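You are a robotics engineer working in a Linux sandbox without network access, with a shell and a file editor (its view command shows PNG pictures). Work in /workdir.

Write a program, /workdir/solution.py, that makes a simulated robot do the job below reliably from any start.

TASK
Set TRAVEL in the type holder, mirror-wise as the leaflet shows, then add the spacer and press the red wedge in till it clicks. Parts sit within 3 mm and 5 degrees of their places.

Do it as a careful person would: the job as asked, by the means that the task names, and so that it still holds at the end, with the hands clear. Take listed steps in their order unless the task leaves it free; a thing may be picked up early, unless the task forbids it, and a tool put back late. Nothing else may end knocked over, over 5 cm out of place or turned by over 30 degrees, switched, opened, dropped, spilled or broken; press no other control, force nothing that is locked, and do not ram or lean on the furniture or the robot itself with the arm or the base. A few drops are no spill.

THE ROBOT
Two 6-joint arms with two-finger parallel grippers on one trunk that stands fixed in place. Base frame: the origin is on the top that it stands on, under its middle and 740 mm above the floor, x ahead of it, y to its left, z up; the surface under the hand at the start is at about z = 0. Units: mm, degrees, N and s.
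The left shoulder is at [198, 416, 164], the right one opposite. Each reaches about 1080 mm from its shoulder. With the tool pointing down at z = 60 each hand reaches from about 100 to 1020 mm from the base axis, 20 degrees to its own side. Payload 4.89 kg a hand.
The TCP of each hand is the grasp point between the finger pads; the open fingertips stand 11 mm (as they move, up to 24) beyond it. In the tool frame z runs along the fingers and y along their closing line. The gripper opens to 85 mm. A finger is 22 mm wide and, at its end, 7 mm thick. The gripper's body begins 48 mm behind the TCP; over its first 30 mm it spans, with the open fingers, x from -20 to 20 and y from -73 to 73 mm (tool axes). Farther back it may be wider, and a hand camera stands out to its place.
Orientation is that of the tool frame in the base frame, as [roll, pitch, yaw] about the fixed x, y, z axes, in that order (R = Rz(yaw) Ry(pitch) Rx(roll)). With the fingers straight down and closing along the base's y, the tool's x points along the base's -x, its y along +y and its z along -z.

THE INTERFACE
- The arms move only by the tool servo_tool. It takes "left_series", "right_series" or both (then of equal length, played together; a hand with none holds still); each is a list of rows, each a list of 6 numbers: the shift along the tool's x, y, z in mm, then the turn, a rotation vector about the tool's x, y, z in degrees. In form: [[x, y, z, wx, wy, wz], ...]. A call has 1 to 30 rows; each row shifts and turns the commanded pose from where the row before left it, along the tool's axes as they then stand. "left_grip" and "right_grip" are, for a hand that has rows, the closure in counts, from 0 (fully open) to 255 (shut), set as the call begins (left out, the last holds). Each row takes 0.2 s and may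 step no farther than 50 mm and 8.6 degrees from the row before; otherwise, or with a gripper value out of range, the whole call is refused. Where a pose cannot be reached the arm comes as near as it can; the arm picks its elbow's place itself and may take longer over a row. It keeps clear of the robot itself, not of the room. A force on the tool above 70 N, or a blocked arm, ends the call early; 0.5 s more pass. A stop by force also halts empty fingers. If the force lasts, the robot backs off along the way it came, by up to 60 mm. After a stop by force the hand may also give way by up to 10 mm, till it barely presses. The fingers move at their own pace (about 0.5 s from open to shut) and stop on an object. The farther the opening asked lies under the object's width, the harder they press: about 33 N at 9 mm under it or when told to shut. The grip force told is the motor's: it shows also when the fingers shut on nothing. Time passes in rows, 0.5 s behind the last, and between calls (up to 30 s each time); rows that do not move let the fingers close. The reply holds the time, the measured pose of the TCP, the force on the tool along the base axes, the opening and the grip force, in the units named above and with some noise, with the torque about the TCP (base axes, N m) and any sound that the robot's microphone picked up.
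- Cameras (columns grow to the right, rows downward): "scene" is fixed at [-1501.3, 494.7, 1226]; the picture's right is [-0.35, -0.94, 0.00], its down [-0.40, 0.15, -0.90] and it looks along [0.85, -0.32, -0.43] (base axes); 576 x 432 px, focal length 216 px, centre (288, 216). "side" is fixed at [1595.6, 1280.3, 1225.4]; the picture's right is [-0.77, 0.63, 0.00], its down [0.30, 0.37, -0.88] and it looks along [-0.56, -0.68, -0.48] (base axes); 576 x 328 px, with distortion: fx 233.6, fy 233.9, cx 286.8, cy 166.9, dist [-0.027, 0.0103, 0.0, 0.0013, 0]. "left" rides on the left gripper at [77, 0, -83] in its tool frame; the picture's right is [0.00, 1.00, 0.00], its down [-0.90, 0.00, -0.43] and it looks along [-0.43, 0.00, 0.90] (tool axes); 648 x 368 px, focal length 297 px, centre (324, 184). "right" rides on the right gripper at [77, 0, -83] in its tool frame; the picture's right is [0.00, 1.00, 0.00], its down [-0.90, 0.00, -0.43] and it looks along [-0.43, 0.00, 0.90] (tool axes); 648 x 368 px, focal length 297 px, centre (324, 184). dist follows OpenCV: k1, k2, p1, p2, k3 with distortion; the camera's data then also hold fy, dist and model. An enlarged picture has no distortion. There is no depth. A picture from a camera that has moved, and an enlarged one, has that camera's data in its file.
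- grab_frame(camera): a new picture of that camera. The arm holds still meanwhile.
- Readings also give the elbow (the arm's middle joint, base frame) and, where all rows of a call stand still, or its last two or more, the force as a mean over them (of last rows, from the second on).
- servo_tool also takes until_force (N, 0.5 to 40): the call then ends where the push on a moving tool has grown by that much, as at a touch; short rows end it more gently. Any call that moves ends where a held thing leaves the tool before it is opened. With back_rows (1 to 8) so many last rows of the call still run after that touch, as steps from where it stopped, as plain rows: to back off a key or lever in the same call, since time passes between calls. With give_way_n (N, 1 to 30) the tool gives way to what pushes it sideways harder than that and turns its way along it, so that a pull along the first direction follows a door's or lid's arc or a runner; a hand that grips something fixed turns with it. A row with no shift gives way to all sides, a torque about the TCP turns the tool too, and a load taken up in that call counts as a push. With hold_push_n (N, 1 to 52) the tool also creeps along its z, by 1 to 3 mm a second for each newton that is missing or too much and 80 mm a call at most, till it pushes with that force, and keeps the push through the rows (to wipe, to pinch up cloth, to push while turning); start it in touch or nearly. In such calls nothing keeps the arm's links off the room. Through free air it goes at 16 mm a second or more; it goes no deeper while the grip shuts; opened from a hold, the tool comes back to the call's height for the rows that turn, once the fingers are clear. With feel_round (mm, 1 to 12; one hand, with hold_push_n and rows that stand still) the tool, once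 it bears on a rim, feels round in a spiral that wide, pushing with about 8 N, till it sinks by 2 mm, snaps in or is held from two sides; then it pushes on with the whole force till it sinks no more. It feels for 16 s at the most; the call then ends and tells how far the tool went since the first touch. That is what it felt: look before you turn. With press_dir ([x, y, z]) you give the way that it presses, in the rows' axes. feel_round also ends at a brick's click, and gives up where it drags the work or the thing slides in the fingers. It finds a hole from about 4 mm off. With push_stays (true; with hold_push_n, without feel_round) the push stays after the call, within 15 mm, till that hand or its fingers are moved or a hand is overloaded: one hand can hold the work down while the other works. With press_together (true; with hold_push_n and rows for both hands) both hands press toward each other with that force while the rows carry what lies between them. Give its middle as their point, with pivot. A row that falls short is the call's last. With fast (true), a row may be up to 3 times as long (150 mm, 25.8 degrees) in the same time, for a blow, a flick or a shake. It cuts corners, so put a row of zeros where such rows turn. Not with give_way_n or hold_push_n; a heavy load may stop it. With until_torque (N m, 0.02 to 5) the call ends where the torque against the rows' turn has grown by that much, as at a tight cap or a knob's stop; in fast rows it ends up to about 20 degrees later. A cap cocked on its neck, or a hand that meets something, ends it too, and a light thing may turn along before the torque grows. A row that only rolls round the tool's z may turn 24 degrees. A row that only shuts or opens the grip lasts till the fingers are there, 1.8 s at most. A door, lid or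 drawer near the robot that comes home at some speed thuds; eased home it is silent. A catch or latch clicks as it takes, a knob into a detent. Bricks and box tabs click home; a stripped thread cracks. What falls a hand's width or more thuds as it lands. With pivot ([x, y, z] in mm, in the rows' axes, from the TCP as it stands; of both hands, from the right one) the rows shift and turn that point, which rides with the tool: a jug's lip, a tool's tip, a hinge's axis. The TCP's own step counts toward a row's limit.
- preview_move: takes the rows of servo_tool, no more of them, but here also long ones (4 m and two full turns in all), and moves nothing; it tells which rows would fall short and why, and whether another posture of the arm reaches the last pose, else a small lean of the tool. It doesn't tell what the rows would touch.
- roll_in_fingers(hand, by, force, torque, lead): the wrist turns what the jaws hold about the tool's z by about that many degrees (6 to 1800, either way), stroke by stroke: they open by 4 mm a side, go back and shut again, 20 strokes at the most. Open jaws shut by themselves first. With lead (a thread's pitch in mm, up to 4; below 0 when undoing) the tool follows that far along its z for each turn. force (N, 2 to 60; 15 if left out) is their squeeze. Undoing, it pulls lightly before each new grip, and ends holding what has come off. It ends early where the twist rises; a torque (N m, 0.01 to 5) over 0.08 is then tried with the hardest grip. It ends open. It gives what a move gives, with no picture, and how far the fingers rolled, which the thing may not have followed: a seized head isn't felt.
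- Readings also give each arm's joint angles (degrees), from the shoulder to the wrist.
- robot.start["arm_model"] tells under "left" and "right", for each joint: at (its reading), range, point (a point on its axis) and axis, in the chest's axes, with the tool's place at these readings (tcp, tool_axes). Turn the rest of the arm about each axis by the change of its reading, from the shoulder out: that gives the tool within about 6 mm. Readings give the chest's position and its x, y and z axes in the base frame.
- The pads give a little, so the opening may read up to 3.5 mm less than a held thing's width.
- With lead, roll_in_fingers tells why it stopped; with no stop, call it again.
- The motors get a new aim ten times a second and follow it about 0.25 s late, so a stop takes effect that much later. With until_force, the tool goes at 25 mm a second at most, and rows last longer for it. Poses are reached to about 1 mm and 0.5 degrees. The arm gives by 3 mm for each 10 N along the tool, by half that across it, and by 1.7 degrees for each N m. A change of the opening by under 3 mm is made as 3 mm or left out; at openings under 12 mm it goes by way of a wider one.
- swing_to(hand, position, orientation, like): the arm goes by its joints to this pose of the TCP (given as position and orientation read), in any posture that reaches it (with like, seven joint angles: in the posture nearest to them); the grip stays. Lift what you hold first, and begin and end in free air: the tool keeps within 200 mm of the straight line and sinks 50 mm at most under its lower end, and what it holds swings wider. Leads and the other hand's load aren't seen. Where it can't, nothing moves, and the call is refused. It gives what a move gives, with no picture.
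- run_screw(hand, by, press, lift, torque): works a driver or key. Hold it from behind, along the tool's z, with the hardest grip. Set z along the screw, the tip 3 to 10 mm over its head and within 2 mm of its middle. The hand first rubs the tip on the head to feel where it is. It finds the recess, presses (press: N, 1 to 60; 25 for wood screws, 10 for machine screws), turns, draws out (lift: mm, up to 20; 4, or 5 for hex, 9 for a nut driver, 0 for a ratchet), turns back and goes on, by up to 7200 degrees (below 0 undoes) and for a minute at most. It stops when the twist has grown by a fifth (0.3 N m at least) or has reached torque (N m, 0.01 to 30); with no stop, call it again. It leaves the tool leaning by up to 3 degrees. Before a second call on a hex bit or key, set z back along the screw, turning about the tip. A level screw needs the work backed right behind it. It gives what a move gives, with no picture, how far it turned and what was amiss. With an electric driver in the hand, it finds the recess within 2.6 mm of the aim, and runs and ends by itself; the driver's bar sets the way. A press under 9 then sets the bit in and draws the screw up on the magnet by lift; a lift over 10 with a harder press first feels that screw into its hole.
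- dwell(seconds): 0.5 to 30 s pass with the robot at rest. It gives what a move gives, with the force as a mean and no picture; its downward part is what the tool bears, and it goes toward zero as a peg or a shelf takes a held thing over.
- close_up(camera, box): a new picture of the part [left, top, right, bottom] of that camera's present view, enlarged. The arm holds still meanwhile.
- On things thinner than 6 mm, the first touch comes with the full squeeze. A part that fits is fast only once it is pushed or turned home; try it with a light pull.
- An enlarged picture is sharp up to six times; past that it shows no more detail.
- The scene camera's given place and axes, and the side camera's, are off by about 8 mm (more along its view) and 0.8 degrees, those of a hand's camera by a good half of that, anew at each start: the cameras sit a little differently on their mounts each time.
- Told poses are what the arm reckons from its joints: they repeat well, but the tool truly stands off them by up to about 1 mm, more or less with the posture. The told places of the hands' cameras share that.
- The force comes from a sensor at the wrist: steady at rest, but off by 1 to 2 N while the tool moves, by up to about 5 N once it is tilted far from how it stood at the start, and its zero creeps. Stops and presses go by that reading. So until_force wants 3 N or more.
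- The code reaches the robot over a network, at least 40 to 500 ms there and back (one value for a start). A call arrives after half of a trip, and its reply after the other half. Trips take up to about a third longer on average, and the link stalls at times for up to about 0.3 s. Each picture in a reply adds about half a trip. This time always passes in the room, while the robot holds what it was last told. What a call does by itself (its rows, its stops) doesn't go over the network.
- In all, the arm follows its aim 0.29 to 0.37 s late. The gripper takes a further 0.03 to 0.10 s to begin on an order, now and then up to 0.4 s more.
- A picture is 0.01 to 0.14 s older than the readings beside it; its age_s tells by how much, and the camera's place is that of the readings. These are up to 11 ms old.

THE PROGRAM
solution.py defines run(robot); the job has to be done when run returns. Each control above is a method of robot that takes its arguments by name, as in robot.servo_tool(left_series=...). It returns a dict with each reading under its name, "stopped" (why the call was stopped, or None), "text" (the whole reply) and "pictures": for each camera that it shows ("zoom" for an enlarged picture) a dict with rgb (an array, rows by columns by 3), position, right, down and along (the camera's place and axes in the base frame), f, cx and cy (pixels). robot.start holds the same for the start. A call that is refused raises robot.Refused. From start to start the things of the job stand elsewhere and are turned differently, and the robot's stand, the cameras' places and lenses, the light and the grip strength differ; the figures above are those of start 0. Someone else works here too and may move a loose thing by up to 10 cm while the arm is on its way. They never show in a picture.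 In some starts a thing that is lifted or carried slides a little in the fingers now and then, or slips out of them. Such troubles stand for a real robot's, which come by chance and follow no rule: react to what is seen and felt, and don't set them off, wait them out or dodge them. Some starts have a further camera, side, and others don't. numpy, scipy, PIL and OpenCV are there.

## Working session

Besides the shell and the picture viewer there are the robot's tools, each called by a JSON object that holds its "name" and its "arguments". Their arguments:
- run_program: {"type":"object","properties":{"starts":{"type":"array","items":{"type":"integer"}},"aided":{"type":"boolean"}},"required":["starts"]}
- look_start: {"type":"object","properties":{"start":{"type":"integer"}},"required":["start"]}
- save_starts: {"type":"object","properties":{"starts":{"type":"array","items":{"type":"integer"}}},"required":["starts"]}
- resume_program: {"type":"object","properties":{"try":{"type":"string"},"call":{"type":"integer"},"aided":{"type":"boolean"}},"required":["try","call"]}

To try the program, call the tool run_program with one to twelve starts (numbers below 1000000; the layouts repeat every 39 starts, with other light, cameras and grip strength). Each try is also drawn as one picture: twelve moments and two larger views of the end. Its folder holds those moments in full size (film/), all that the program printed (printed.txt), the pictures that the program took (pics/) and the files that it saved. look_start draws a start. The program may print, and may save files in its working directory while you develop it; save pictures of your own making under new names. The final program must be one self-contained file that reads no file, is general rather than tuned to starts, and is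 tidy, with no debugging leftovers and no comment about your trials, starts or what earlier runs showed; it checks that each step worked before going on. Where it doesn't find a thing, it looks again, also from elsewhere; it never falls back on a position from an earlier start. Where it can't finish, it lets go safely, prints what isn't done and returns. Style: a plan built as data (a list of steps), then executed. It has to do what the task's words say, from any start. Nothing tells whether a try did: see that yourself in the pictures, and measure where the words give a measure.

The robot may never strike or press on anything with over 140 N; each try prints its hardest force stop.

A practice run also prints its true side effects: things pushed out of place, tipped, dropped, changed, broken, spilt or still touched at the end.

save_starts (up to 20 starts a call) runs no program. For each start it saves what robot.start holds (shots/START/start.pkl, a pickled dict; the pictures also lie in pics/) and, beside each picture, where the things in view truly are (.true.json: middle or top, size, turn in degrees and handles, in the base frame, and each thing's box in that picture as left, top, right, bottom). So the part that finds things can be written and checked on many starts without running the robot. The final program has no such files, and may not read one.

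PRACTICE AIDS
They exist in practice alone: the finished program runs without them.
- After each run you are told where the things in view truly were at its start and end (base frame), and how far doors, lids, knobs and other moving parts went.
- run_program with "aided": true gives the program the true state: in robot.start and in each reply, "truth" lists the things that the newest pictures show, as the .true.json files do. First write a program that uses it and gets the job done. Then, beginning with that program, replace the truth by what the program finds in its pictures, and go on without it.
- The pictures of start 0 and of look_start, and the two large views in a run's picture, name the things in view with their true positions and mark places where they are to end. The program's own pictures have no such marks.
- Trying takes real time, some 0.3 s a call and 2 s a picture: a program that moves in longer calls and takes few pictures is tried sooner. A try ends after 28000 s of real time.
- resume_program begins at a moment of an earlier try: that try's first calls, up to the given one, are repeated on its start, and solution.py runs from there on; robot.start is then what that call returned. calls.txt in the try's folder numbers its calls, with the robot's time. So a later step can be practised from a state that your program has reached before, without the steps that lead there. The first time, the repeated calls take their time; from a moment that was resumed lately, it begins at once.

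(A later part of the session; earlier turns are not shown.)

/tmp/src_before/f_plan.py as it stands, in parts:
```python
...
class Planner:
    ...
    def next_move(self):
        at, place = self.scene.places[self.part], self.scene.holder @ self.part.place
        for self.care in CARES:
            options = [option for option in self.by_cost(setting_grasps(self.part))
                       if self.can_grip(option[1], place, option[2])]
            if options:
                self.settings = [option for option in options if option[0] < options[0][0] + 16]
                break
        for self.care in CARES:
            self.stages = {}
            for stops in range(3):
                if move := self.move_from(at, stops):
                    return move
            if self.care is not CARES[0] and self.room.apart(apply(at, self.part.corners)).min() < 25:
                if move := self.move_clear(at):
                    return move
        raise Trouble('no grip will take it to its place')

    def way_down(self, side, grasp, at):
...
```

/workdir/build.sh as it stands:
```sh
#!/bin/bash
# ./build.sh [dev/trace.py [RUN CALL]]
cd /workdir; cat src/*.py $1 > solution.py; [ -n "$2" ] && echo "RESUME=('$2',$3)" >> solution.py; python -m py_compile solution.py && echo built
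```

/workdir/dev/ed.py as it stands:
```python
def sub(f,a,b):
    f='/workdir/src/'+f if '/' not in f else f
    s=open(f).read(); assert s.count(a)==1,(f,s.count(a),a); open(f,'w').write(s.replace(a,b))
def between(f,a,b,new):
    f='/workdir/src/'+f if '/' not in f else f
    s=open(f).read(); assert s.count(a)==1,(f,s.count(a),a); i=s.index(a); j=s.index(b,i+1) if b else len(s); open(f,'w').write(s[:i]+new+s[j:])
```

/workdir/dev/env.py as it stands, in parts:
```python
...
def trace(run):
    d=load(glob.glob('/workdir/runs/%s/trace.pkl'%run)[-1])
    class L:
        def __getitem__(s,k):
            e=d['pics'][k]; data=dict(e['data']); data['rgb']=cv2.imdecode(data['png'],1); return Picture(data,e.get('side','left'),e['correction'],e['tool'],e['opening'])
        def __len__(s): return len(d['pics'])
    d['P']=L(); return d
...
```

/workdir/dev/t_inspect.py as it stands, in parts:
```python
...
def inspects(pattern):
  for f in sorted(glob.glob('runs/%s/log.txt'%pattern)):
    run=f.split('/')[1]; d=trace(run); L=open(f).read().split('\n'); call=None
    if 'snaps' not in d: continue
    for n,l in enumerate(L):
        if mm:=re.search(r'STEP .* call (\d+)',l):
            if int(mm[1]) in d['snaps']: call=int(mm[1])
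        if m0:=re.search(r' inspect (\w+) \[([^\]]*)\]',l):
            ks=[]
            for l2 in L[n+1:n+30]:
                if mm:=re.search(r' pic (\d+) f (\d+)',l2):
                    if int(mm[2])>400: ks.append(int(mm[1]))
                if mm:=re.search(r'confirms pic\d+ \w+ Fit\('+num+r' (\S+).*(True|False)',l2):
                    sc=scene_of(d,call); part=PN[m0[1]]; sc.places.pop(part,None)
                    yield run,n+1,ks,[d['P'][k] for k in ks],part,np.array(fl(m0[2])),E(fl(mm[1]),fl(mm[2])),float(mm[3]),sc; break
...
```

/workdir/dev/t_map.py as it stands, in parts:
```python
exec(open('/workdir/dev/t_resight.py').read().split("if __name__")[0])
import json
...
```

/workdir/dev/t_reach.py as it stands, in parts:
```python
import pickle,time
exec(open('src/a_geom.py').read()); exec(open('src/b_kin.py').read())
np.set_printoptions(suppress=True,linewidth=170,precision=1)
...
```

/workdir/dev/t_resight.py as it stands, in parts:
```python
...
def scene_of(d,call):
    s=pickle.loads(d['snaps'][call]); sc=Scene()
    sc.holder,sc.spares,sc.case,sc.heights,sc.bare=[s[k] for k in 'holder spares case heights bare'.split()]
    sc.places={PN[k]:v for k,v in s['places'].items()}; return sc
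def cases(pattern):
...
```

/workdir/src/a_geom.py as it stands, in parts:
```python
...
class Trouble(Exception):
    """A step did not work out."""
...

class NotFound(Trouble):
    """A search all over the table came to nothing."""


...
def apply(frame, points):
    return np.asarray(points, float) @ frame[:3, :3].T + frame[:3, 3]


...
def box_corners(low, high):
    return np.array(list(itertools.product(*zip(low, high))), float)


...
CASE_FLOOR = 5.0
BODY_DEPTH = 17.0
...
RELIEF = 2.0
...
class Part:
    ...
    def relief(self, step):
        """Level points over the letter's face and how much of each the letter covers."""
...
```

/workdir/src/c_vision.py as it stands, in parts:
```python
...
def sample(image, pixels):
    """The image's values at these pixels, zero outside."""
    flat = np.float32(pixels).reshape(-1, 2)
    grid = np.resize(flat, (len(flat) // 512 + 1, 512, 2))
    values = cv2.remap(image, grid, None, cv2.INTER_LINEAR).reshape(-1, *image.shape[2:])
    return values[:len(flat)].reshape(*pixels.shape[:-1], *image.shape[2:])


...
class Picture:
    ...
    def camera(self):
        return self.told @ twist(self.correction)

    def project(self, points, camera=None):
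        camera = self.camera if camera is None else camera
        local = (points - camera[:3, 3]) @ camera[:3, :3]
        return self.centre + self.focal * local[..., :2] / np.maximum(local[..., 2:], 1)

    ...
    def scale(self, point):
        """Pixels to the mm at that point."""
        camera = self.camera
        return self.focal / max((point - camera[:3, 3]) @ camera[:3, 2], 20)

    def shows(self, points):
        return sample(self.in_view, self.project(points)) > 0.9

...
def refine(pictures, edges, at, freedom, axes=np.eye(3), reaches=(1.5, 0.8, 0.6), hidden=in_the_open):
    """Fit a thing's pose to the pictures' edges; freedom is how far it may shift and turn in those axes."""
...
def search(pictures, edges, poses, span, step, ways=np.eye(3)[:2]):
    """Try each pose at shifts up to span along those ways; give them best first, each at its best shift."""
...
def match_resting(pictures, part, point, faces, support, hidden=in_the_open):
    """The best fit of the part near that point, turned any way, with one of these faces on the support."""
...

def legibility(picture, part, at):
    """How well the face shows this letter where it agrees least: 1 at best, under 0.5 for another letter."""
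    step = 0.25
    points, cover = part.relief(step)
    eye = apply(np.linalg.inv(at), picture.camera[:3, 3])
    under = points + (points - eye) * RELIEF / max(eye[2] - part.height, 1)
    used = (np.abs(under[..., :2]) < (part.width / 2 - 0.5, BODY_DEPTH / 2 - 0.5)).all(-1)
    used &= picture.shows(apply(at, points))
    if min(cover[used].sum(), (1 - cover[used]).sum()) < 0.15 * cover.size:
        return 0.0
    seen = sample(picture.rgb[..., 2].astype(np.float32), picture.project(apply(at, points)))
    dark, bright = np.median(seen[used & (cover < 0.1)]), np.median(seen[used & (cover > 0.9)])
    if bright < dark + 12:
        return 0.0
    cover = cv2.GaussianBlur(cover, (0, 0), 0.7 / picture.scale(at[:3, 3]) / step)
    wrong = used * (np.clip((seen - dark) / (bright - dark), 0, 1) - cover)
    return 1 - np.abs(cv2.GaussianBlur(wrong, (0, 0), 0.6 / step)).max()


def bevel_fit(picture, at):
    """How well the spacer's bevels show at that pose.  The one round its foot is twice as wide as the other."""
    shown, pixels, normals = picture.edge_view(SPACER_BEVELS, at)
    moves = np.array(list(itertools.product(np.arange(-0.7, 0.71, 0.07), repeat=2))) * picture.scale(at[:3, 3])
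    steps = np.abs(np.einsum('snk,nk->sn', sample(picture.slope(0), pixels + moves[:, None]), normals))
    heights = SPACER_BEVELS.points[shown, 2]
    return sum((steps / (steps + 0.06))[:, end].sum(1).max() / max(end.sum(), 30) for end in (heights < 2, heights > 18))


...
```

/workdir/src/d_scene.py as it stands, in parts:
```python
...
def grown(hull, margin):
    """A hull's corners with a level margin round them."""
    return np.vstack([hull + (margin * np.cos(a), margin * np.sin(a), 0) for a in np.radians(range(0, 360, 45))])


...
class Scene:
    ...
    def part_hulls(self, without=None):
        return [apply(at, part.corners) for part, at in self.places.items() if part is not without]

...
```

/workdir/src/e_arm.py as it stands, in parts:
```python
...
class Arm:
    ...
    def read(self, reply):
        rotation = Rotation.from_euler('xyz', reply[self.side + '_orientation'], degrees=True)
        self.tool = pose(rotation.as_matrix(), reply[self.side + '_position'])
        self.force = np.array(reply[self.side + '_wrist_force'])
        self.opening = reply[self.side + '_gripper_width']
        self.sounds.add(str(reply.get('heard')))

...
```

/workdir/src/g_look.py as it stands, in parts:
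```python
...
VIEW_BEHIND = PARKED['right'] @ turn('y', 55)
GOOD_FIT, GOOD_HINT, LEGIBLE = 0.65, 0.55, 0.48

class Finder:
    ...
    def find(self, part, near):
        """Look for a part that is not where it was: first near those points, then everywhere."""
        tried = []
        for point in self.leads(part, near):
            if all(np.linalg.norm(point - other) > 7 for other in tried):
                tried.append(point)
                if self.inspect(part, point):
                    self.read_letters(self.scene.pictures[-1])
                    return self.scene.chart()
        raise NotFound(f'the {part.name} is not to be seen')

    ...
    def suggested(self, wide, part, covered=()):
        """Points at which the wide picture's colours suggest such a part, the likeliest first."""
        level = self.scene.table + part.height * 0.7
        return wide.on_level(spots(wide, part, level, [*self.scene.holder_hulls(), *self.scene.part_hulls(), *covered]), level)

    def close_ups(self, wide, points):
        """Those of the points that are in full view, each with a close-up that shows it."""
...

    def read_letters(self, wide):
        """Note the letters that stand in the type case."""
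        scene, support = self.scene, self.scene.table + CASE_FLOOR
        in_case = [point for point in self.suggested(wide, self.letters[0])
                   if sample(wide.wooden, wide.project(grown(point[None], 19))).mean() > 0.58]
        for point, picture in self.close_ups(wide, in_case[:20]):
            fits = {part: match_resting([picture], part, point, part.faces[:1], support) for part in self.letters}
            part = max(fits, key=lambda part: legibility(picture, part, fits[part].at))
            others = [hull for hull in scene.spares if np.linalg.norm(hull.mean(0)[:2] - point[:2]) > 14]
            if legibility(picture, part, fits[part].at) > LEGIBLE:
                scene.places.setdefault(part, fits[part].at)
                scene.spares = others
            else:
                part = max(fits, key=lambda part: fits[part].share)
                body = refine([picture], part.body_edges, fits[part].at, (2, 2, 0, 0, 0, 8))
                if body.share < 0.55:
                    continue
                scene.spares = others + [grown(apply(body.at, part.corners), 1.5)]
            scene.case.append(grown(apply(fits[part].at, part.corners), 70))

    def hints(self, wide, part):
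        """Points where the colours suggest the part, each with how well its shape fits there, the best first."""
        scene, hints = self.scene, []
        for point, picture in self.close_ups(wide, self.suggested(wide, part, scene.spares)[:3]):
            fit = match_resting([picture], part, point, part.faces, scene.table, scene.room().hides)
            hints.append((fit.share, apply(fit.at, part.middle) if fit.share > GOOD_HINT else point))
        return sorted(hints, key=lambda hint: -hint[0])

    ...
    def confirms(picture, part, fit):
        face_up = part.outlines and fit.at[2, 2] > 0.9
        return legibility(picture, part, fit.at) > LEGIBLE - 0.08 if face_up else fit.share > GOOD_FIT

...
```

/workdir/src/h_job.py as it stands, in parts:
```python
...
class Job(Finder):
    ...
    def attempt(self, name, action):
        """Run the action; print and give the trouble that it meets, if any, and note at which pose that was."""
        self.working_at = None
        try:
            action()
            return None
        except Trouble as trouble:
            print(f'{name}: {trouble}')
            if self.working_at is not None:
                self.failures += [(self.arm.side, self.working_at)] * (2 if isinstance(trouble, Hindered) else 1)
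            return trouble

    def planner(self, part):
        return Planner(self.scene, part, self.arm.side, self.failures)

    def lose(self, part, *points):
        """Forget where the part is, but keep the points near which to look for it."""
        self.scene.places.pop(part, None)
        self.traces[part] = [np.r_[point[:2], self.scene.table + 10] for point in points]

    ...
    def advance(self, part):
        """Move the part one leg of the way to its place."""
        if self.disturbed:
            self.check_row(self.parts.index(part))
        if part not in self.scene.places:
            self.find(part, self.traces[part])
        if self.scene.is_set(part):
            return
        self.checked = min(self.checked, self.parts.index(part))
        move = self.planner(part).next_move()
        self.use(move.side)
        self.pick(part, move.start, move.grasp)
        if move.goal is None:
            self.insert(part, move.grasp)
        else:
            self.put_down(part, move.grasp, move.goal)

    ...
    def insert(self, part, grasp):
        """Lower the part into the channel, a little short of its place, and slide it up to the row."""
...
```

{"name": "run_program", "arguments": {"starts": [2,4,5,6,8,9], "aided": true}}

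```text
start 2: the program ran to its end; ended at 613 s after 288 calls; force stops 0; side effects: none; picture: runs/029_start2/film.png
truly, at the start (base frame, mm): brass letter t type middle [263.0, 558.0, 17.0], turned -84.0 degrees; brass letter r type middle [319.0, 437.0, 17.0], turned 96.0 degrees; brass letter a type middle [348.0, 567.0, 17.0], turned 96.0 degrees; brass letter v type middle [267.0, 516.0, 17.0], turned -84.0 degrees; brass letter e type middle [353.0, 525.0, 17.0], turned -84.0 degrees; brass letter l type middle [305.0, 562.0, 17.0], turned 6.0 degrees; passport cover middle [410.0, -15.0, 5.0], turned -94.0 degrees; foil order slip middle [535.0, -20.0, 0.0], turned -96.0 degrees; wooden palm middle [420.0, -263.0, 57.0], turned -90.0 degrees; palm block middle [420.0, -268.0, 15.0], turned -90.0 degrees; foil stamp leaflet middle [527.0, 393.0, 133.0], turned -89.0 degrees; finger block middle [285.0, -235.0, 10.0], turned -90.0 degrees
truly, at the end (base frame, mm): brass letter t type middle [320.0, 240.0, 38.0], turned -90.0 degrees; brass letter r type middle [320.0, 256.0, 38.0], turned -90.0 degrees; brass letter a type middle [320.0, 272.0, 38.0], turned -90.0 degrees; brass letter v type middle [320.0, 288.0, 38.0], turned -90.0 degrees; brass letter e type middle [320.0, 304.0, 38.0], turned -90.0 degrees; brass letter l type middle [320.0, 318.0, 38.0], turned -90.0 degrees; steel spacer middle [320.0, 331.0, 36.0], turned 90.0 degrees; red locking wedge middle [320.0, 346.0, 37.0], turned -90.0 degrees; brass letter y type middle [276.0, 432.0, 17.0], turned -84.0 degrees; brass letter k type middle [362.0, 442.0, 17.0], turned 6.0 degrees; brass letter w type middle [272.0, 474.0, 17.0], turned 96.0 degrees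; brass letter p type middle [315.0, 479.0, 17.0], turned -84.0 degrees; foil stamp leaflet middle [527.0, 393.0, 133.0], turned -89.0 degrees; brass letter f type middle [357.0, 483.0, 17.0], turned -84.0 degrees; type case middle [312.0, 500.0, 6.0], turned -84.0 degrees; brass letter n type middle [310.0, 520.0, 17.0], turned -84.0 degrees
TRAVEL is set and the wedge has clicked in.
101 pics 446s swing 180

start 4: the program ran to its end; ended at 540 s after 292 calls; force stops 0; side effects: none; picture: runs/029_start4/film.png
truly, at the start (base frame, mm): brass letter t type middle [368.0, 606.0, 17.0], turned -94.0 degrees; brass letter r type middle [403.0, 477.0, 17.0], turned 86.0 degrees; brass letter a type middle [454.0, 600.0, 17.0], turned 86.0 degrees; brass letter v type middle [366.0, 564.0, 17.0], turned -94.0 degrees; brass letter e type middle [452.0, 558.0, 17.0], turned -94.0 degrees; brass letter l type middle [411.0, 603.0, 17.0], turned -4.0 degrees; steel spacer middle [277.0, 369.0, 10.0], turned 116.0 degrees; red locking wedge middle [343.0, 149.0, 4.0], turned 116.0 degrees; passport cover middle [410.0, -15.0, 5.0], turned -94.0 degrees; wooden thumb middle [285.0, -139.0, 44.0], turned -90.0 degrees; foil order slip middle [535.0, -20.0, 0.0], turned -96.0 degrees; medium wooden finger middle [285.0, -189.0, 50.0], turned -90.0 degrees; foil stamp leaflet middle [614.0, 294.0, 133.0], turned -89.0 degrees; short wooden finger middle [285.0, -235.0, 42.0], turned -90.0 degrees; wooden palm middle [420.0, -263.0, 57.0], turned -90.0 degrees; finger block middle [285.0, -235.0, 10.0], turned -90.0 degrees
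truly, at the end (base frame, mm): brass letter t type middle [320.0, 240.0, 38.0], turned -90.0 degrees; brass letter r type middle [320.0, 256.0, 38.0], turned -90.0 degrees; brass letter a type middle [320.0, 272.0, 38.0], turned -90.0 degrees; brass letter v type middle [320.0, 288.0, 38.0], turned -90.0 degrees; brass letter e type middle [320.0, 304.0, 38.0], turned -90.0 degrees; brass letter l type middle [320.0, 318.0, 38.0], turned -90.0 degrees; steel spacer middle [320.0, 331.0, 36.0], turned 90.0 degrees; red locking wedge middle [320.0, 346.0, 37.0], turned -90.0 degrees; brass letter y type middle [360.0, 480.0, 17.0], turned -94.0 degrees; brass letter k type middle [446.0, 474.0, 17.0], turned -4.0 degrees; brass letter w type middle [363.0, 522.0, 17.0], turned 86.0 degrees; brass letter p type middle [406.0, 519.0, 17.0], turned -94.0 degrees; foil stamp leaflet middle [614.0, 294.0, 133.0], turned -89.0 degrees; brass letter f type middle [449.0, 516.0, 17.0], turned -94.0 degrees; type case middle [407.0, 540.0, 6.0], turned -94.0 degrees; brass letter n type middle [409.0, 561.0, 17.0], turned -94.0 degrees
set the wedge: stopped in row 24 (right hand): the held thing left the tool; the commanded pose is now the measured one
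TRAVEL is set and the wedge has clicked in.
100 pics 415s swing 180

start 5: the program ran to its end; ended at 524 s after 269 calls; force stops 0; side effects: none; picture: runs/029_start5/film.png
truly, at the start (base frame, mm): brass letter t type middle [337.0, 424.0, 17.0], turned -105.0 degrees; brass letter a type middle [420.0, 402.0, 17.0], turned 75.0 degrees; brass letter v type middle [326.0, 383.0, 17.0], turned -105.0 degrees; brass letter e type middle [409.0, 361.0, 17.0], turned -105.0 degrees; brass letter l type middle [379.0, 413.0, 17.0], turned -15.0 degrees; foil stamp leaflet middle [418.0, 36.0, 133.0], turned -134.0 degrees
truly, at the end (base frame, mm): brass letter t type middle [219.0, 120.0, 38.0], turned -135.0 degrees; brass letter r type middle [230.0, 131.0, 38.0], turned -135.0 degrees; brass letter a type middle [242.0, 143.0, 38.0], turned -135.0 degrees; brass letter v type middle [253.0, 155.0, 38.0], turned -135.0 degrees; brass letter e type middle [264.0, 165.0, 38.0], turned -135.0 degrees; brass letter l type middle [274.0, 176.0, 38.0], turned -135.0 degrees; steel spacer middle [284.0, 185.0, 36.0], turned -135.0 degrees; red locking wedge middle [294.0, 195.0, 37.0], turned -135.0 degrees; foil stamp leaflet middle [418.0, 36.0, 133.0], turned -134.0 degrees; brass letter y type middle [305.0, 302.0, 17.0], turned -105.0 degrees; brass letter k type middle [388.0, 280.0, 17.0], turned -15.0 degrees; brass letter w type middle [316.0, 343.0, 17.0], turned 75.0 degrees; brass letter p type middle [357.0, 331.0, 17.0], turned -105.0 degrees; brass letter f type middle [399.0, 320.0, 17.0], turned -105.0 degrees; type case middle [363.0, 352.0, 6.0], turned -105.0 degrees; brass letter n type middle [368.0, 372.0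, 17.0], turned -105.0 degrees
TRAVEL is set and the wedge has clicked in.
82 pics 411s swing 5

start 6: the program ran to its end; ended at 2391 s after 554 calls; force stops 0; side effects: none; picture: runs/029_start6/film.png
truly, at the start (base frame, mm): brass letter t type middle [286.0, 651.0, 17.0], turned -88.0 degrees; brass letter r type middle [334.0, 527.0, 17.0], turned 92.0 degrees; brass letter a type middle [372.0, 655.0, 17.0], turned 92.0 degrees; brass letter v type middle [287.0, 609.0, 17.0], turned -88.0 degrees; brass letter e type middle [373.0, 613.0, 17.0], turned -88.0 degrees; brass letter l type middle [329.0, 653.0, 17.0], turned 2.0 degrees; passport cover middle [410.0, 35.0, 5.0], turned -94.0 degrees; foil order slip middle [535.0, 30.0, 0.0], turned -96.0 degrees; wooden palm middle [420.0, -213.0, 57.0], turned -90.0 degrees; palm block middle [420.0, -218.0, 15.0], turned -90.0 degrees; finger block middle [285.0, -185.0, 10.0], turned -90.0 degrees; foil stamp leaflet middle [574.0, 381.0, 133.0], turned -99.0 degrees; brass letter n type middle [330.0, 611.0, 17.0], turned -88.0 degrees
truly, at the end (base frame, mm): brass letter l type middle [329.0, 653.0, 17.0], turned 2.0 degrees; steel spacer middle [271.0, 166.0, 10.0], turned -131.0 degrees; brass letter n type middle [330.0, 611.0, 17.0], turned -88.0 degrees; brass letter p type middle [332.0, 569.0, 17.0], turned -88.0 degrees; type case middle [331.0, 590.0, 6.0], turned -88.0 degrees; brass letter f type middle [375.0, 571.0, 17.0], turned -88.0 degrees; brass letter w type middle [289.0, 567.0, 17.0], turned 92.0 degrees; brass letter k type middle [377.0, 529.0, 17.0], turned 2.0 degrees; brass letter y type middle [291.0, 525.0, 17.0], turned -88.0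 degrees; wooden palm middle [420.0, -213.0, 57.0], turned -90.0 degrees; foil stamp leaflet middle [574.0, 381.0, 133.0], turned -99.0 degrees; medium wooden finger middle [285.0, -277.0, 50.0], turned -90.0 degrees; long wooden finger middle [285.0, -231.0, 56.0], turned -90.0 degrees; short wooden finger middle [285.0, -185.0, 42.0], turned -90.0 degrees; medium wooden finger middle [285.0, -139.0, 50.0], turned -90.0 degrees; palm block middle [420.0, -218.0, 15.0], turned -90.0 degrees
set the V: it is no longer where it was
set the L: it is no longer where it was
set the L: no grip will take it to its place
set the L: no grip will take it to its place
set the L: no grip will take it to its place
set the L: no grip will take it to its place
set the L: no grip will take it to its place
set the L: no grip will take it to its place
set the L: no grip will take it to its place
set the L: no grip will take it to its place
set the L: no grip will take it to its place
set the L: no grip will take it to its place
set the L: no grip will take it to its place
set the L: no grip will take it to its place
set the L: no grip will take it to its place
set the L: no grip will take it to its place
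set the L: no grip will take it to its place
set the L: no grip will take it to its place
set the L: no grip will take it to its place
set the L: no grip will take it to its place
set the L: no grip will take it to its place
set the L: no grip will take it to its place
set the L: no grip will take it to its place
set the L: no grip will take it to its place
set the L: no grip will take it to its place
set the L: no grip will take it to its place
set the L: no grip will take it to its place
set the L: no grip will take it to its place
set the L: no grip will take it to its place
set the L: no grip will take it to its place
set the L: no grip will take it to its place
Not done: set the L; set the spacer; check the word and the spacer; set the wedge; press the wedge in till it clicks; check the locked holder
286 pics 2568s swing 180

start 8: the program ran to its end; ended at 1024 s after 167 calls; force stops 0; side effects: none; picture: runs/029_start8/film.png
truly, at the start (base frame, mm): brass letter t type middle [457.0, 347.0, 17.0], turned -153.0 degrees; brass letter r type middle [363.0, 252.0, 17.0], turned 27.0 degrees; brass letter a type middle [495.0, 271.0, 17.0], turned 27.0 degrees; brass letter v type middle [419.0, 329.0, 17.0], turned -153.0 degrees; brass letter e type middle [458.0, 252.0, 17.0], turned -153.0 degrees; brass letter l type middle [476.0, 309.0, 17.0], turned -63.0 degrees; steel spacer middle [167.0, 208.0, 10.0], turned 43.0 degrees; foil stamp leaflet middle [504.0, 13.0, 133.0], turned -133.0 degrees; brass letter w type middle [382.0, 310.0, 17.0], turned 27.0 degrees; brass letter n type middle [438.0, 290.0, 17.0], turned -153.0 degrees; brass letter p type middle [401.0, 271.0, 17.0], turned -153.0 degrees; type case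 middle [420.0, 281.0, 6.0], turned -153.0 degrees; brass letter y type middle [344.0, 291.0, 17.0], turned -153.0 degrees; brass letter f type middle [420.0, 233.0, 17.0], turned -153.0 degrees
truly, at the end (base frame, mm): brass letter t type middle [219.0, 120.0, 38.0], turned -135.0 degrees; brass letter r type middle [230.0, 131.0, 38.0], turned -135.0 degrees; brass letter a type middle [242.0, 143.0, 38.0], turned -135.0 degrees; brass letter v type middle [253.0, 155.0, 38.0], turned -135.0 degrees; brass letter e type middle [458.0, 252.0, 17.0], turned -153.0 degrees; brass letter l type middle [476.0, 309.0, 17.0], turned -63.0 degrees; steel spacer middle [167.0, 208.0, 10.0], turned 43.0 degrees; red locking wedge middle [131.0, -4.0, 4.0], turned 95.0 degrees; brass letter k type middle [383.0, 214.0, 17.0], turned -63.0 degrees; brass letter y type middle [344.0, 291.0, 17.0], turned -153.0 degrees; brass letter f type middle [420.0, 233.0, 17.0], turned -153.0 degrees; brass letter p type middle [401.0, 271.0, 17.0], turned -153.0 degrees; brass letter w type middle [382.0, 310.0, 17.0], turned 27.0 degrees; type case middle [420.0, 281.0, 6.0], turned -153.0 degrees; brass letter n type middle [439.0, 290.0, 17.0], turned -153.0 degrees; foil stamp leaflet middle [504.0, 13.0, 133.0], turned -133.0 degrees
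set the E: no grip will take it to its place
set the E: no grip will take it to its place
set the E: no grip will take it to its place
set the E: no grip will take it to its place
set the E: no grip will take it to its place
set the E: no grip will take it to its place
set the E: no grip will take it to its place
set the E: no grip will take it to its place
set the E: no grip will take it to its place
set the E: no grip will take it to its place
set the E: no grip will take it to its place
set the E: no grip will take it to its place
set the E: no grip will take it to its place
set the E: no grip will take it to its place
set the E: no grip will take it to its place
set the E: no grip will take it to its place
set the E: no grip will take it to its place
set the E: no grip will take it to its place
set the E: no grip will take it to its place
set the E: no grip will take it to its place
set the E: no grip will take it to its place
set the E: no grip will take it to its place
set the E: no grip will take it to its place
set the E: no grip will take it to its place
set the E: no grip will take it to its place
set the E: no grip will take it to its place
set the E: no grip will take it to its place
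set the E: no grip will take it to its place
set the E: no grip will take it to its place
set the E: no grip will take it to its place
Not done: set the E; set the L; set the spacer; check the word and the spacer; set the wedge; press the wedge in till it clicks; check the locked holder
61 pics 1357s swing 5

start 9: the program ran to its end; ended at 1173 s after 172 calls; force stops 0; side effects: none; picture: runs/029_start9/film.png
truly, at the start (base frame, mm): brass letter t type middle [271.0, 671.0, 17.0], turned -86.0 degrees; brass letter r type middle [322.0, 549.0, 17.0], turned 94.0 degrees; brass letter a type middle [356.0, 677.0, 17.0], turned 94.0 degrees; brass letter v type middle [273.0, 629.0, 17.0], turned -86.0 degrees; brass letter e type middle [359.0, 635.0, 17.0], turned -86.0 degrees; brass letter l type middle [314.0, 674.0, 17.0], turned 4.0 degrees; passport cover middle [410.0, 35.0, 5.0], turned -94.0 degrees; foil order slip middle [535.0, 30.0, 0.0], turned -96.0 degrees; wooden palm middle [420.0, -213.0, 57.0], turned -90.0 degrees; palm block middle [420.0, -218.0, 15.0], turned -90.0 degrees; finger block middle [285.0, -185.0, 10.0], turned -90.0 degrees; foil stamp leaflet middle [585.0, 372.0, 133.0], turned -92.0 degrees
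truly, at the end (base frame, mm): brass letter t type middle [320.0, 290.0, 38.0], turned -90.0 degrees; brass letter r type middle [320.0, 306.0, 38.0], turned -90.0 degrees; brass letter a type middle [320.0, 322.0, 38.0], turned -90.0 degrees; brass letter v type middle [320.0, 339.0, 38.0], turned -91.0 degrees; brass letter e type middle [359.0, 635.0, 17.0], turned -86.0 degrees; brass letter l type middle [314.0, 674.0, 17.0], turned 4.0 degrees; steel spacer middle [184.0, 280.0, 10.0], turned 100.0 degrees; red locking wedge middle [287.0, -3.0, 4.0], turned 106.0 degrees; brass letter y type middle [279.0, 546.0, 17.0], turned -86.0 degrees; brass letter k type middle [365.0, 551.0, 17.0], turned 4.0 degrees; foil stamp leaflet middle [585.0, 372.0, 133.0], turned -92.0 degrees; brass letter p type middle [319.0, 590.0, 17.0], turned -86.0 degrees; brass letter w type middle [276.0, 588.0, 17.0], turned 94.0 degrees; brass letter f type middle [362.0, 593.0, 17.0], turned -86.0 degrees; type case middle [318.0, 611.0, 6.0], turned -86.0 degrees; brass letter n type middle [316.0, 632.0, 17.0], turned -86.0 degrees
set the E: no grip will take it to its place
set the E: no grip will take it to its place
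set the E: no grip will take it to its place
set the E: no grip will take it to its place
set the E: no grip will take it to its place
set the E: no grip will take it to its place
set the E: no grip will take it to its place
set the E: no grip will take it to its place
set the E: no grip will take it to its place
set the E: no grip will take it to its place
set the E: no grip will take it to its place
set the E: no grip will take it to its place
set the E: no grip will take it to its place
set the E: no grip will take it to its place
set the E: no grip will take it to its place
set the E: no grip will take it to its place
set the E: no grip will take it to its place
set the E: no grip will take it to its place
set the E: no grip will take it to its place
set the E: no grip will take it to its place
set the E: no grip will take it to its place
set the E: no grip will take it to its place
set the E: no grip will take it to its place
set the E: no grip will take it to its place
set the E: no grip will take it to its place
set the E: no grip will take it to its place
set the E: no grip will take it to its place
set the E: no grip will take it to its place
set the E: no grip will take it to its place
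set the E: no grip will take it to its place
Not done: set the E; set the L; set the spacer; check the word and the spacer; set the wedge; press the wedge in till it clicks; check the locked holder
56 pics 1555s swing 180
```

```bash
cd /workdir; cat > /tmp/a.py <<'EOF'
exec(open('/workdir/dev/t_map.py').read().split("if __name__=='__main__':\n  for")[0])
import re
ims=[]
for run in '029_start6 029_start8 029_start9'.split():
    d=trace(run); L=open('runs/%s/log.txt'%run).read().split('\n')
    sc2=scene_of(d,sorted(d['snaps'])[-1])
    print(run,[h.mean(0).round() for h in sc2.spares],{p.name:a[:3,3].round() for p,a in sc2.places.items()})
    ks=[int(mm[1]) for l in L if (mm:=re.search(r'read_letters pic(\d+)',l))]; print(ks)
    for k in ks[:2]:
            p=d['P'][k]; im=p.rgb.copy()
            for h in sc2.spares: cv2.polylines(im,[cv2.convexHull(p.project(h).astype(np.int32))],True,(0,255,255),1)
            for h in sc2.part_hulls(): cv2.polylines(im,[cv2.convexHull(p.project(h).astype(np.int32))],True,(255,0,255),1)
            ims.append(im)
m(ims,2)
EOF
python /tmp/a.py
```

```text
029_start6 [array([331., 568.,  17.]), array([374., 570.,  17.]), array([378., 529.,  17.]), array([330., 611.,  17.]), array([288., 569.,  17.]), array([334., 652.,  17.]), array([290., 526.,  17.])] {'A': array([319., 322.,  26.]), 'T': array([319., 290.,  26.]), 'E': array([319., 354.,  26.]), 'R': array([319., 305.,  26.]), 'spacer': array([270., 166.,   1.]), 'wedge': array([164., 314.,   3.]), 'V': array([320., 338.,  26.]), 'L': array([328., 653.,   5.])}
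[12, 39, 65, 280]
029_start8 [array([420., 233.,  17.]), array([400., 271.,  17.]), array([439., 291.,  17.]), array([384., 311.,  17.]), array([457., 252.,  17.]), array([345., 291.,  17.]), array([384., 213.,  17.])] {'L': array([475., 310.,   5.]), 'R': array([230., 131.,  26.]), 'T': array([219., 120.,  26.]), 'V': array([253., 155.,  26.]), 'spacer': array([166., 208.,   0.]), 'wedge': array([130.,   8.,   2.]), 'A': array([242., 143.,  26.]), 'E': array([457., 253.,   5.])}
[12, 35, 42]
029_start9 [array([321., 587.,  17.]), array([362., 594.,  17.]), array([316., 632.,  17.]), array([276., 590.,  17.]), array([366., 552.,  17.]), array([279., 546.,  17.]), array([365., 635.,  17.])] {'T': array([319., 290.,  26.]), 'A': array([319., 322.,  26.]), 'V': array([320., 339.,  26.]), 'E': array([358., 635.,   5.]), 'L': array([313., 674.,   5.]), 'R': array([319., 306.,  26.]), 'spacer': array([183., 280.,   0.]), 'wedge': array([283.,   8.,   2.])}
[12, 38]
```

View /tmp/m0.png

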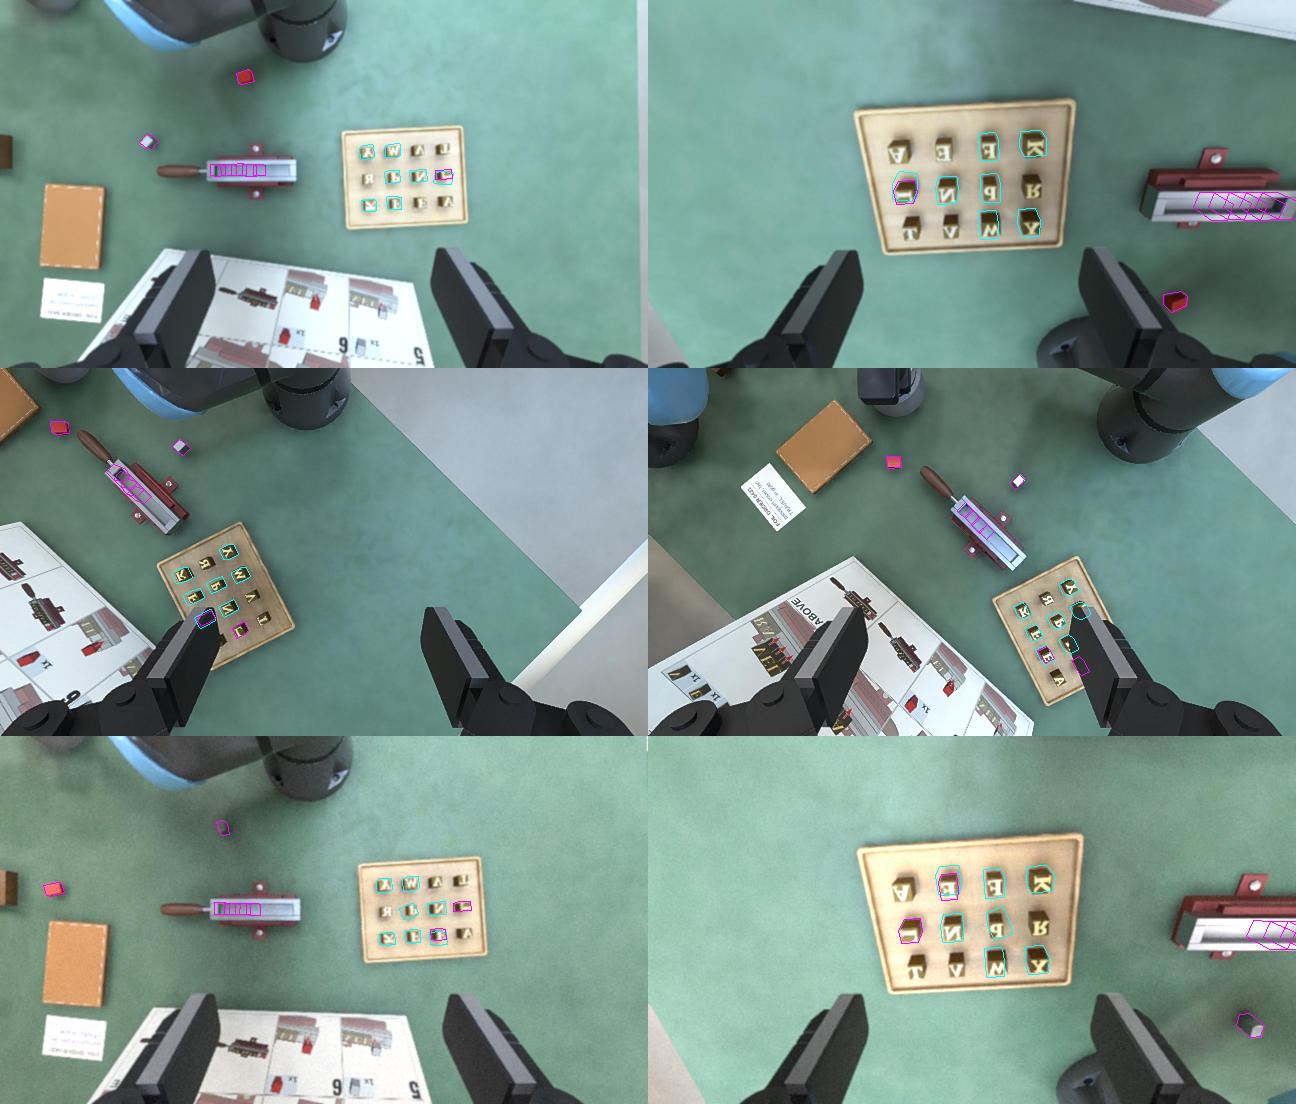

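```bash
cd /workdir && cat > /tmp/e.py <<'EOF'
import sys; sys.path.insert(0,'dev')
from ed import *
between('src/g_look.py','    def read_letters(','    def hints(','''    def read_letters(self, wide):
        """Note the letters that stand in the type case.  While one of the word's is missing, spares are read again."""
        def apart_from(points, hulls):
            return [hull for hull in hulls if all(np.linalg.norm((hull.mean(0) - point)[:2]) > 13 for point in points)]

        scene, support = self.scene, self.scene.table + CASE_FLOOR
        settled = scene.spares if all(letter in scene.places for letter in self.letters) else []
        in_case = [point for point in self.suggested(wide, self.letters[0], settled)
                   if sample(wide.wooden, wide.project(grown(point[None], 19))).mean() > 0.58]
        for point, picture in self.close_ups(wide, in_case[:20]):
            fits = {part: match_resting([picture], part, point, part.faces[:1], support) for part in self.letters}
            part = max(fits, key=lambda part: legibility(picture, part, fits[part].at))
            if legibility(picture, part, fits[part].at) > LEGIBLE:
                scene.places.setdefault(part, fits[part].at)
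            else:
                part = max(fits, key=lambda part: fits[part].share)
                body = refine([picture], part.body_edges, fits[part].at, (2, 2, 0, 0, 0, 8))
                if body.share < 0.55:
                    continue
                scene.spares = apart_from([point], scene.spares) + [grown(apply(body.at, part.corners), 1.5)]
            scene.case.append(grown(apply(fits[part].at, part.corners), 70))
        scene.spares = apart_from([hull.mean(0) for hull in scene.part_hulls()], scene.spares)

''')
sub('src/a_geom.py','''class NotFound(Trouble):
    """A search all over the table came to nothing."""''','''class Impasse(Trouble):
    """A search all over the table, or through all grips, came to nothing."""''')
sub('src/g_look.py','NotFound','Impasse')
sub('src/h_job.py','NotFound','Impasse')
sub('src/f_plan.py',"        raise Trouble('no grip will take it to its place')\n","        return None\n")
sub('src/h_job.py','''        move = self.planner(part).next_move()
''','''        if not (move := self.planner(part).next_move()):
            self.lose(part, self.scene.places[part][:3, 3])
            self.failures.clear()
            raise Impasse('no grip will take it to its place')
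''')
EOF
python /tmp/e.py; for r in 2 4 5 6 8 9; do echo start $r; grep "confirms" runs/029_start$r/log.txt | sed -e 's/.*confirms pic[0-9]* \([A-Za-z]*\) .*\] \([0-9.]*\) [^ ]*) \(leg [0-9.]*\)\? *\(True\|False\).*/\1 \2 \3 \4;/' | sed 's/leg //; s/ True//' | tr '\n' ' '; echo; done
```

```text
start 2
wedge 0.91 ; spacer 0.90 ; T 0.98 0.53; T 0.98 0.53; T 0.94 0.68; R 0.90 0.72; R 0.92 0.79; A 0.87 0.73; A 0.98 0.81; V 0.96 0.68; V 0.96 0.68; V 0.85 0.79; E 0.90 0.76; E 0.96 0.50; E 0.96 0.50; E 0.95 0.65; E 0.95 0.65; E 0.92 0.70; L 0.93 0.59; L 0.93 0.59; L 0.90 0.68; spacer 0.99 ; spacer 0.92 ; T 0.71 0.83; R 0.62 0.83; A 0.64 0.72; V 0.67 0.73; E 0.55 0.72; L 0.74 0.71; spacer 1.00 ; wedge 1.00 ; wedge 1.00 ; wedge 1.00 ; wedge 1.00 ; wedge 1.00 ; T 0.69 0.79; R 0.63 0.83; A 0.59 0.71; V 0.55 0.80; E 0.47 0.76; L 0.54 0.78; spacer 0.97 ; wedge 0.80 ; 
start 4
spacer 0.92 ; wedge 0.95 ; T 1.00 0.65; T 1.00 0.65; T 0.96 0.68; R 0.98 0.78; R 0.98 0.78; R 0.88 0.80; A 0.98 0.76; A 0.98 0.76; A 0.85 0.84; V 1.00 0.73; V 1.00 0.73; V 0.97 0.77; E 1.00 0.54; E 1.00 0.54; E 0.92 0.68; L 1.00 0.64; L 1.00 0.64; L 0.98 0.57; spacer 0.91 ; spacer 0.98 ; T 0.98 0.82; R 0.82 0.82; A 0.80 0.79; V 0.77 0.86; E 0.81 0.87; L 0.93 0.80; spacer 0.90 ; wedge 0.93 ; T 0.94 0.78; R 0.81 0.80; A 0.86 0.82; V 0.81 0.88; E 0.82 0.85; L 0.93 0.79; spacer 0.83 ; wedge 0.92 ; wedge 0.72 ; wedge 0.99 ; wedge 1.00 ; wedge 1.00 ; wedge 1.00 ; T 0.90 0.78; R 0.80 0.85; A 0.86 0.85; V 0.84 0.86; E 0.90 0.85; L 0.96 0.79; spacer 0.93 ; wedge 0.76 ; 
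start 5
wedge 0.97 ; spacer 0.92 ; T 0.93 0.57; T 0.93 0.57; T 0.96 0.63; R 0.97 0.79; R 0.97 0.79; R 0.95 0.76; A 0.98 0.80; A 0.98 0.80; A 0.87 0.79; V 0.91 0.70; V 0.91 0.70; V 0.89 0.78; E 0.93 0.47; E 0.93 0.47; E 0.90 0.70; L 0.90 0.68; L 0.90 0.68; L 0.90 0.54; spacer 0.98 ; spacer 0.76 ; spacer 0.97 ; spacer 1.00 ; T 0.88 0.62; R 0.78 0.72; A 0.82 0.79; V 0.75 0.74; E 0.78 0.75; L 0.82 0.80; spacer 1.00 ; wedge 0.82 ; wedge 0.92 ; wedge 1.00 ; wedge 1.00 ; wedge 1.00 ; wedge 1.00 ; wedge 0.96 ; T 0.86 0.59; R 0.79 0.70; A 0.82 0.81; V 0.69 0.69; E 0.79 0.77; L 0.85 0.79; spacer 0.95 ; wedge 0.94 ; 
start 6
spacer 0.87 ; wedge 0.88 ; T 0.92 0.53; T 0.92 0.53; T 0.98 0.61; R 0.90 0.76; R 0.90 0.75; A 0.90 0.71; A 0.90 0.71; A 0.87 0.76; V 0.11 0.00 False; V 0.91 0.83; V 0.97 0.79; V 0.97 0.79; V 0.91 0.71; V 0.91 0.71; V 1.00 0.79; V 1.00 0.79; V 0.86 0.79; E 0.92 0.50; E 0.92 0.50; E 0.90 0.64; L 0.90 0.39 False; L 0.90 0.39 False; L 0.70 0.01 False; L 0.70 0.01 False; L 0.70 0.01 False; L 0.70 0.01 False; L 0.66 0.01 False; L 0.66 0.01 False; L 0.66 0.01 False; L 0.66 0.01 False; L 0.70 0.14 False; L 0.70 0.14 False; L 0.70 0.13 False; L 0.70 0.13 False; L 0.66 0.01 False; L 0.66 0.01 False; L 0.66 0.01 False; L 0.66 0.01 False; L 0.56 0.01 False; L 0.56 0.00 False; L 0.56 0.00 False; L 0.56 0.00 False; L 0.92 0.80; 
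start 8
spacer 0.94 ; wedge 0.91 ; T 1.00 0.72; T 1.00 0.72; T 0.99 0.71; R 1.00 0.77; R 1.00 0.77; R 0.91 0.82; A 0.98 0.73; A 0.98 0.73; A 0.89 0.85; V 0.93 0.76; V 0.93 0.76; V 0.88 0.86; 
start 9
spacer 0.95 ; wedge 0.90 ; T 0.93 0.50; T 0.93 0.50; T 0.98 0.59; R 0.98 0.79; R 0.98 0.79; R 0.98 0.73; A 0.89 0.77; A 0.90 0.80; V 0.87 0.65; V 0.99 0.77; 
```

```bash
cd /workdir && cat > /tmp/a.py <<'EOF'
exec(open('/workdir/dev/t_resight.py').read().split("if __name__")[0])
def legmap(picture, part, at):
    step = 0.25
    points, cover = part.relief(step)
    eye = apply(np.linalg.inv(at), picture.camera[:3, 3])
    under = points + (points - eye) * RELIEF / max(eye[2] - part.height, 1)
    used = (np.abs(under[..., :2]) < (part.width / 2 - 0.5, BODY_DEPTH / 2 - 0.5)).all(-1)
    used &= picture.shows(apply(at, points))
    rgb=sample(picture.rgb, picture.project(apply(at, points)))
    seen = rgb[...,2].astype(np.float32)
    dark, bright = np.median(seen[used & (cover < 0.1)]), np.median(seen[used & (cover > 0.9)])
    cover = cv2.GaussianBlur(cover, (0, 0), 0.7 / picture.scale(at[:3, 3]) / step)
    wrong = used * (np.clip((seen - dark) / (bright - dark), 0, 1) - cover)
    w=cv2.GaussianBlur(wrong, (0, 0), 0.6 / step)
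    W=np.uint8(np.dstack([np.clip(w,0,1),cover*.3,np.clip(-w,0,1)])*255)
    return cv2.resize(np.hstack([rgb,W]),(320,170))
ims=[]
for run,line,pic,k,part,exp,old,share,ok,sc in cases('029*'):
    if part.outlines and old[2,2]>.9 and 0.2<(l:=legibility(pic,part,old))<.6:
        ims.append(cv2.putText(legmap(pic,part,old),'%s %d %.2f %.1f'%(run[9:],k,l,pic.scale(old[:3,3])),(160,14),0,.45,(255,255,0),1))
m(ims[:20],4)
EOF
python /tmp/a.py
```

```text
(no output)
```

View /tmp/m0.png

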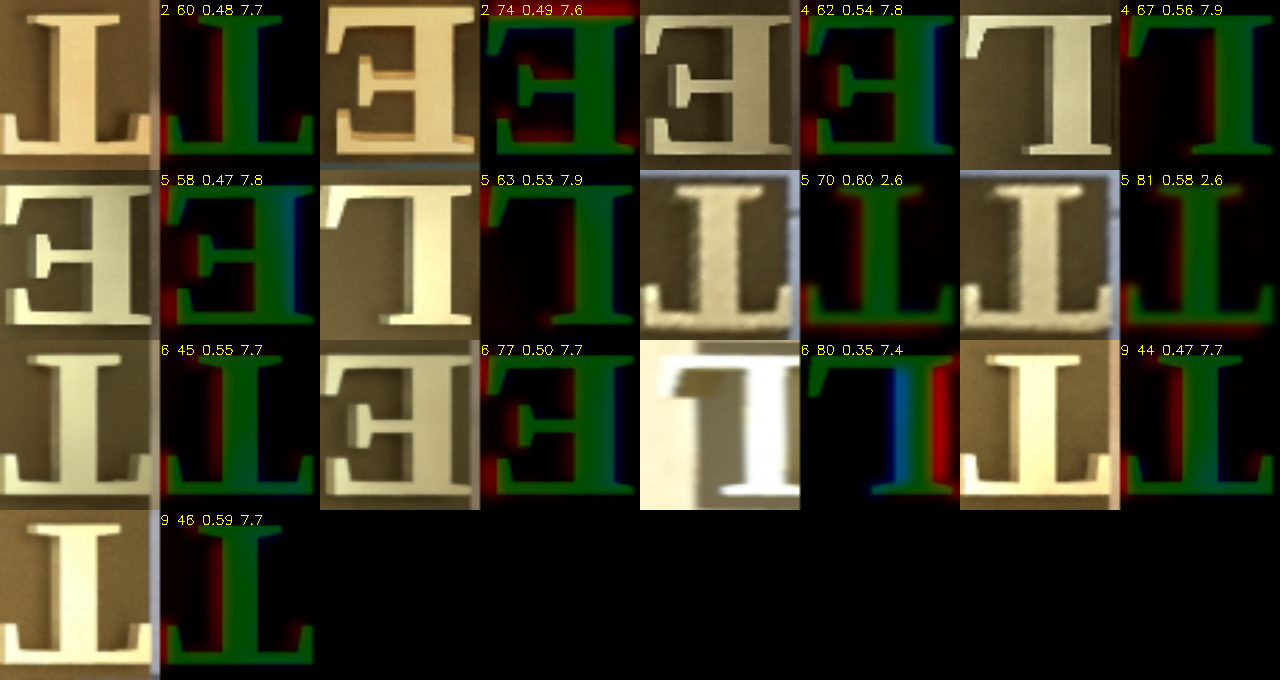

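```bash
cd /workdir && cp src/c_vision.py /tmp/c_old.py && cat > /tmp/e.py <<'EOF'
import sys; sys.path.insert(0,'dev')
from ed import *
between('src/c_vision.py','def legibility(','def bevel_fit(','''def legibility(picture, part, at):
    """How well the face shows this letter where it agrees least: 1 at best, under 0.5 for another letter."""
    step = 0.25
    points, cover = part.relief(step)
    eye = apply(np.linalg.inv(at), picture.camera[:3, 3])
    under = points + (points - eye) * RELIEF / max(eye[2] - part.height, 1)
    used = (np.abs(under[..., :2]) < (part.width / 2 - 0.5, BODY_DEPTH / 2 - 0.5)).all(-1)
    used &= picture.shows(apply(at, points))
    with_walls = np.max([sample(cover, (points + depth * (under - points) - points[0, 0])[..., :2] / step)
                         for depth in (0, 0.5, 1)], axis=0)
    letter, ground = used & (cover > 0.9), used & (with_walls < 0.1)
    if min(letter.sum(), ground.sum()) < 0.12 * cover.size:
        return 0.0
    seen = sample(picture.rgb[..., 2].astype(np.float32), picture.project(apply(at, points)))
    dark, bright = np.median(seen[ground]), np.median(seen[letter])
    if bright < dark + 12:
        return 0.0
    seen = np.clip((seen - dark) / (bright - dark), 0, 1)
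    least, most = (cv2.GaussianBlur(image, (0, 0), 0.7 / picture.scale(at[:3, 3]) / step) for image in (cover, with_walls))
    return 1 - np.abs(cv2.GaussianBlur(used * (seen - np.clip(seen, least, most)), (0, 0), 0.6 / step)).max()


''')
EOF
python /tmp/e.py; cat > dev/t_leg.py <<'EOF'
exec(open('/workdir/dev/t_map.py').read().split("if __name__=='__main__':\n  for")[0])
new=legibility; s=open('/tmp/c_old.py').read(); exec(s[s.index('def legibility('):s.index('def bevel_fit(')]); old=legibility
R=[]
for run,line,pic,k,part,exp,at,share,ok,sc in cases('02[89]*'):
    if part.outlines and at[2,2]>.9 and share>.6 and ok:
        at=refine([pic],part.edges,at,(.2,.2,0,0,0,.3)).at
        R.append((old(pic,part,at),new(pic,part,at)))
R=np.array(R); print(len(R),'true old',np.percentile(R[:,0],[0,2,10,50]),'new',np.percentile(R[:,1],[0,2,10,50]))
for f in sorted(glob.glob('runs/02[89]*/trace.pkl')):
    run=f.split('/')[1]; d=trace(run); L=open('runs/%s/log.txt'%run).read().split('\n'); start=int(run.split('start')[1])
    sc=scene_of(d,sorted(d['snaps'])[2]); sc.spares=[h for h in sc.spares if all(np.linalg.norm(h.mean(0)-q.mean(0))>13 for q in sc.part_hulls())]
    things=[(p,at[:3,3]+(0,0,12)) for p,at in sc.places.items() if p.outlines]+[(None,h.mean(0)) for h in sc.spares]
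    last=int(re.findall(r' pic (\d+) f',''.join(L[:[i for i,l in enumerate(L) if 'STEP set the T' in l][0]]))[-1])
    tr,fa=[],[]
    for k in range(12,last+1):
        p=d['P'][k]
        if p.focal<900: continue
        for who,pt in things:
            if p.shows(pt+box_corners((-12,-12,-10),(12,12,12))).all():
                for part in PS[:6]:
                    at=match_resting([p],part,pt,part.faces[:1],5).at
                    (tr if part is who else fa).append((old(p,part,at),new(p,part,at)))
    tr,fa=np.array(tr),np.array(fa); print(run,len(tr),'true min',tr.min(0),'false max',fa.max(0),flush=True)
EOF
timeout 570 python dev/t_leg.py
```

```text
323 true old [0.45 0.49 0.6  0.75] new [0.59 0.71 0.77 0.84]
028_start1 12 true min [0.73 0.89] false max [0.38 0.38]
028_start19 9 true min [0.64 0.83] false max [0.32 0.32]
028_start23 10 true min [0.75 0.87] false max [0.33 0.38]
028_start24 7 true min [0.73 0.82] false max [0.34 0.39]
028_start27 8 true min [0.65 0.81] false max [0.31 0.38]
028_start35 9 true min [0.69 0.85] false max [0.35 0.4 ]
029_start2 13 true min [0.68 0.85] false max [0.36 0.35]
029_start4 14 true min [0.76 0.81] false max [0.36 0.36]
029_start5 11 true min [0.76 0.82] false max [0.39 0.39]
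029_start6 13 true min [0.7 0.8] false max [0.35 0.35]
029_start8 16 true min [0.72 0.86] false max [0.39 0.39]
029_start9 14 true min [0.65 0.78] false max [0.35 0.35]
```

```bash
cd /workdir && cat > /tmp/e.py <<'EOF'
import sys; sys.path.insert(0,'dev')
from ed import *
sub('src/g_look.py','0.65, 0.55, 0.48','0.65, 0.55, 0.5')
sub('src/g_look.py','LEGIBLE - 0.08','LEGIBLE')
EOF
python /tmp/e.py; ./build.sh dev/trace.py
```

```text
built
```

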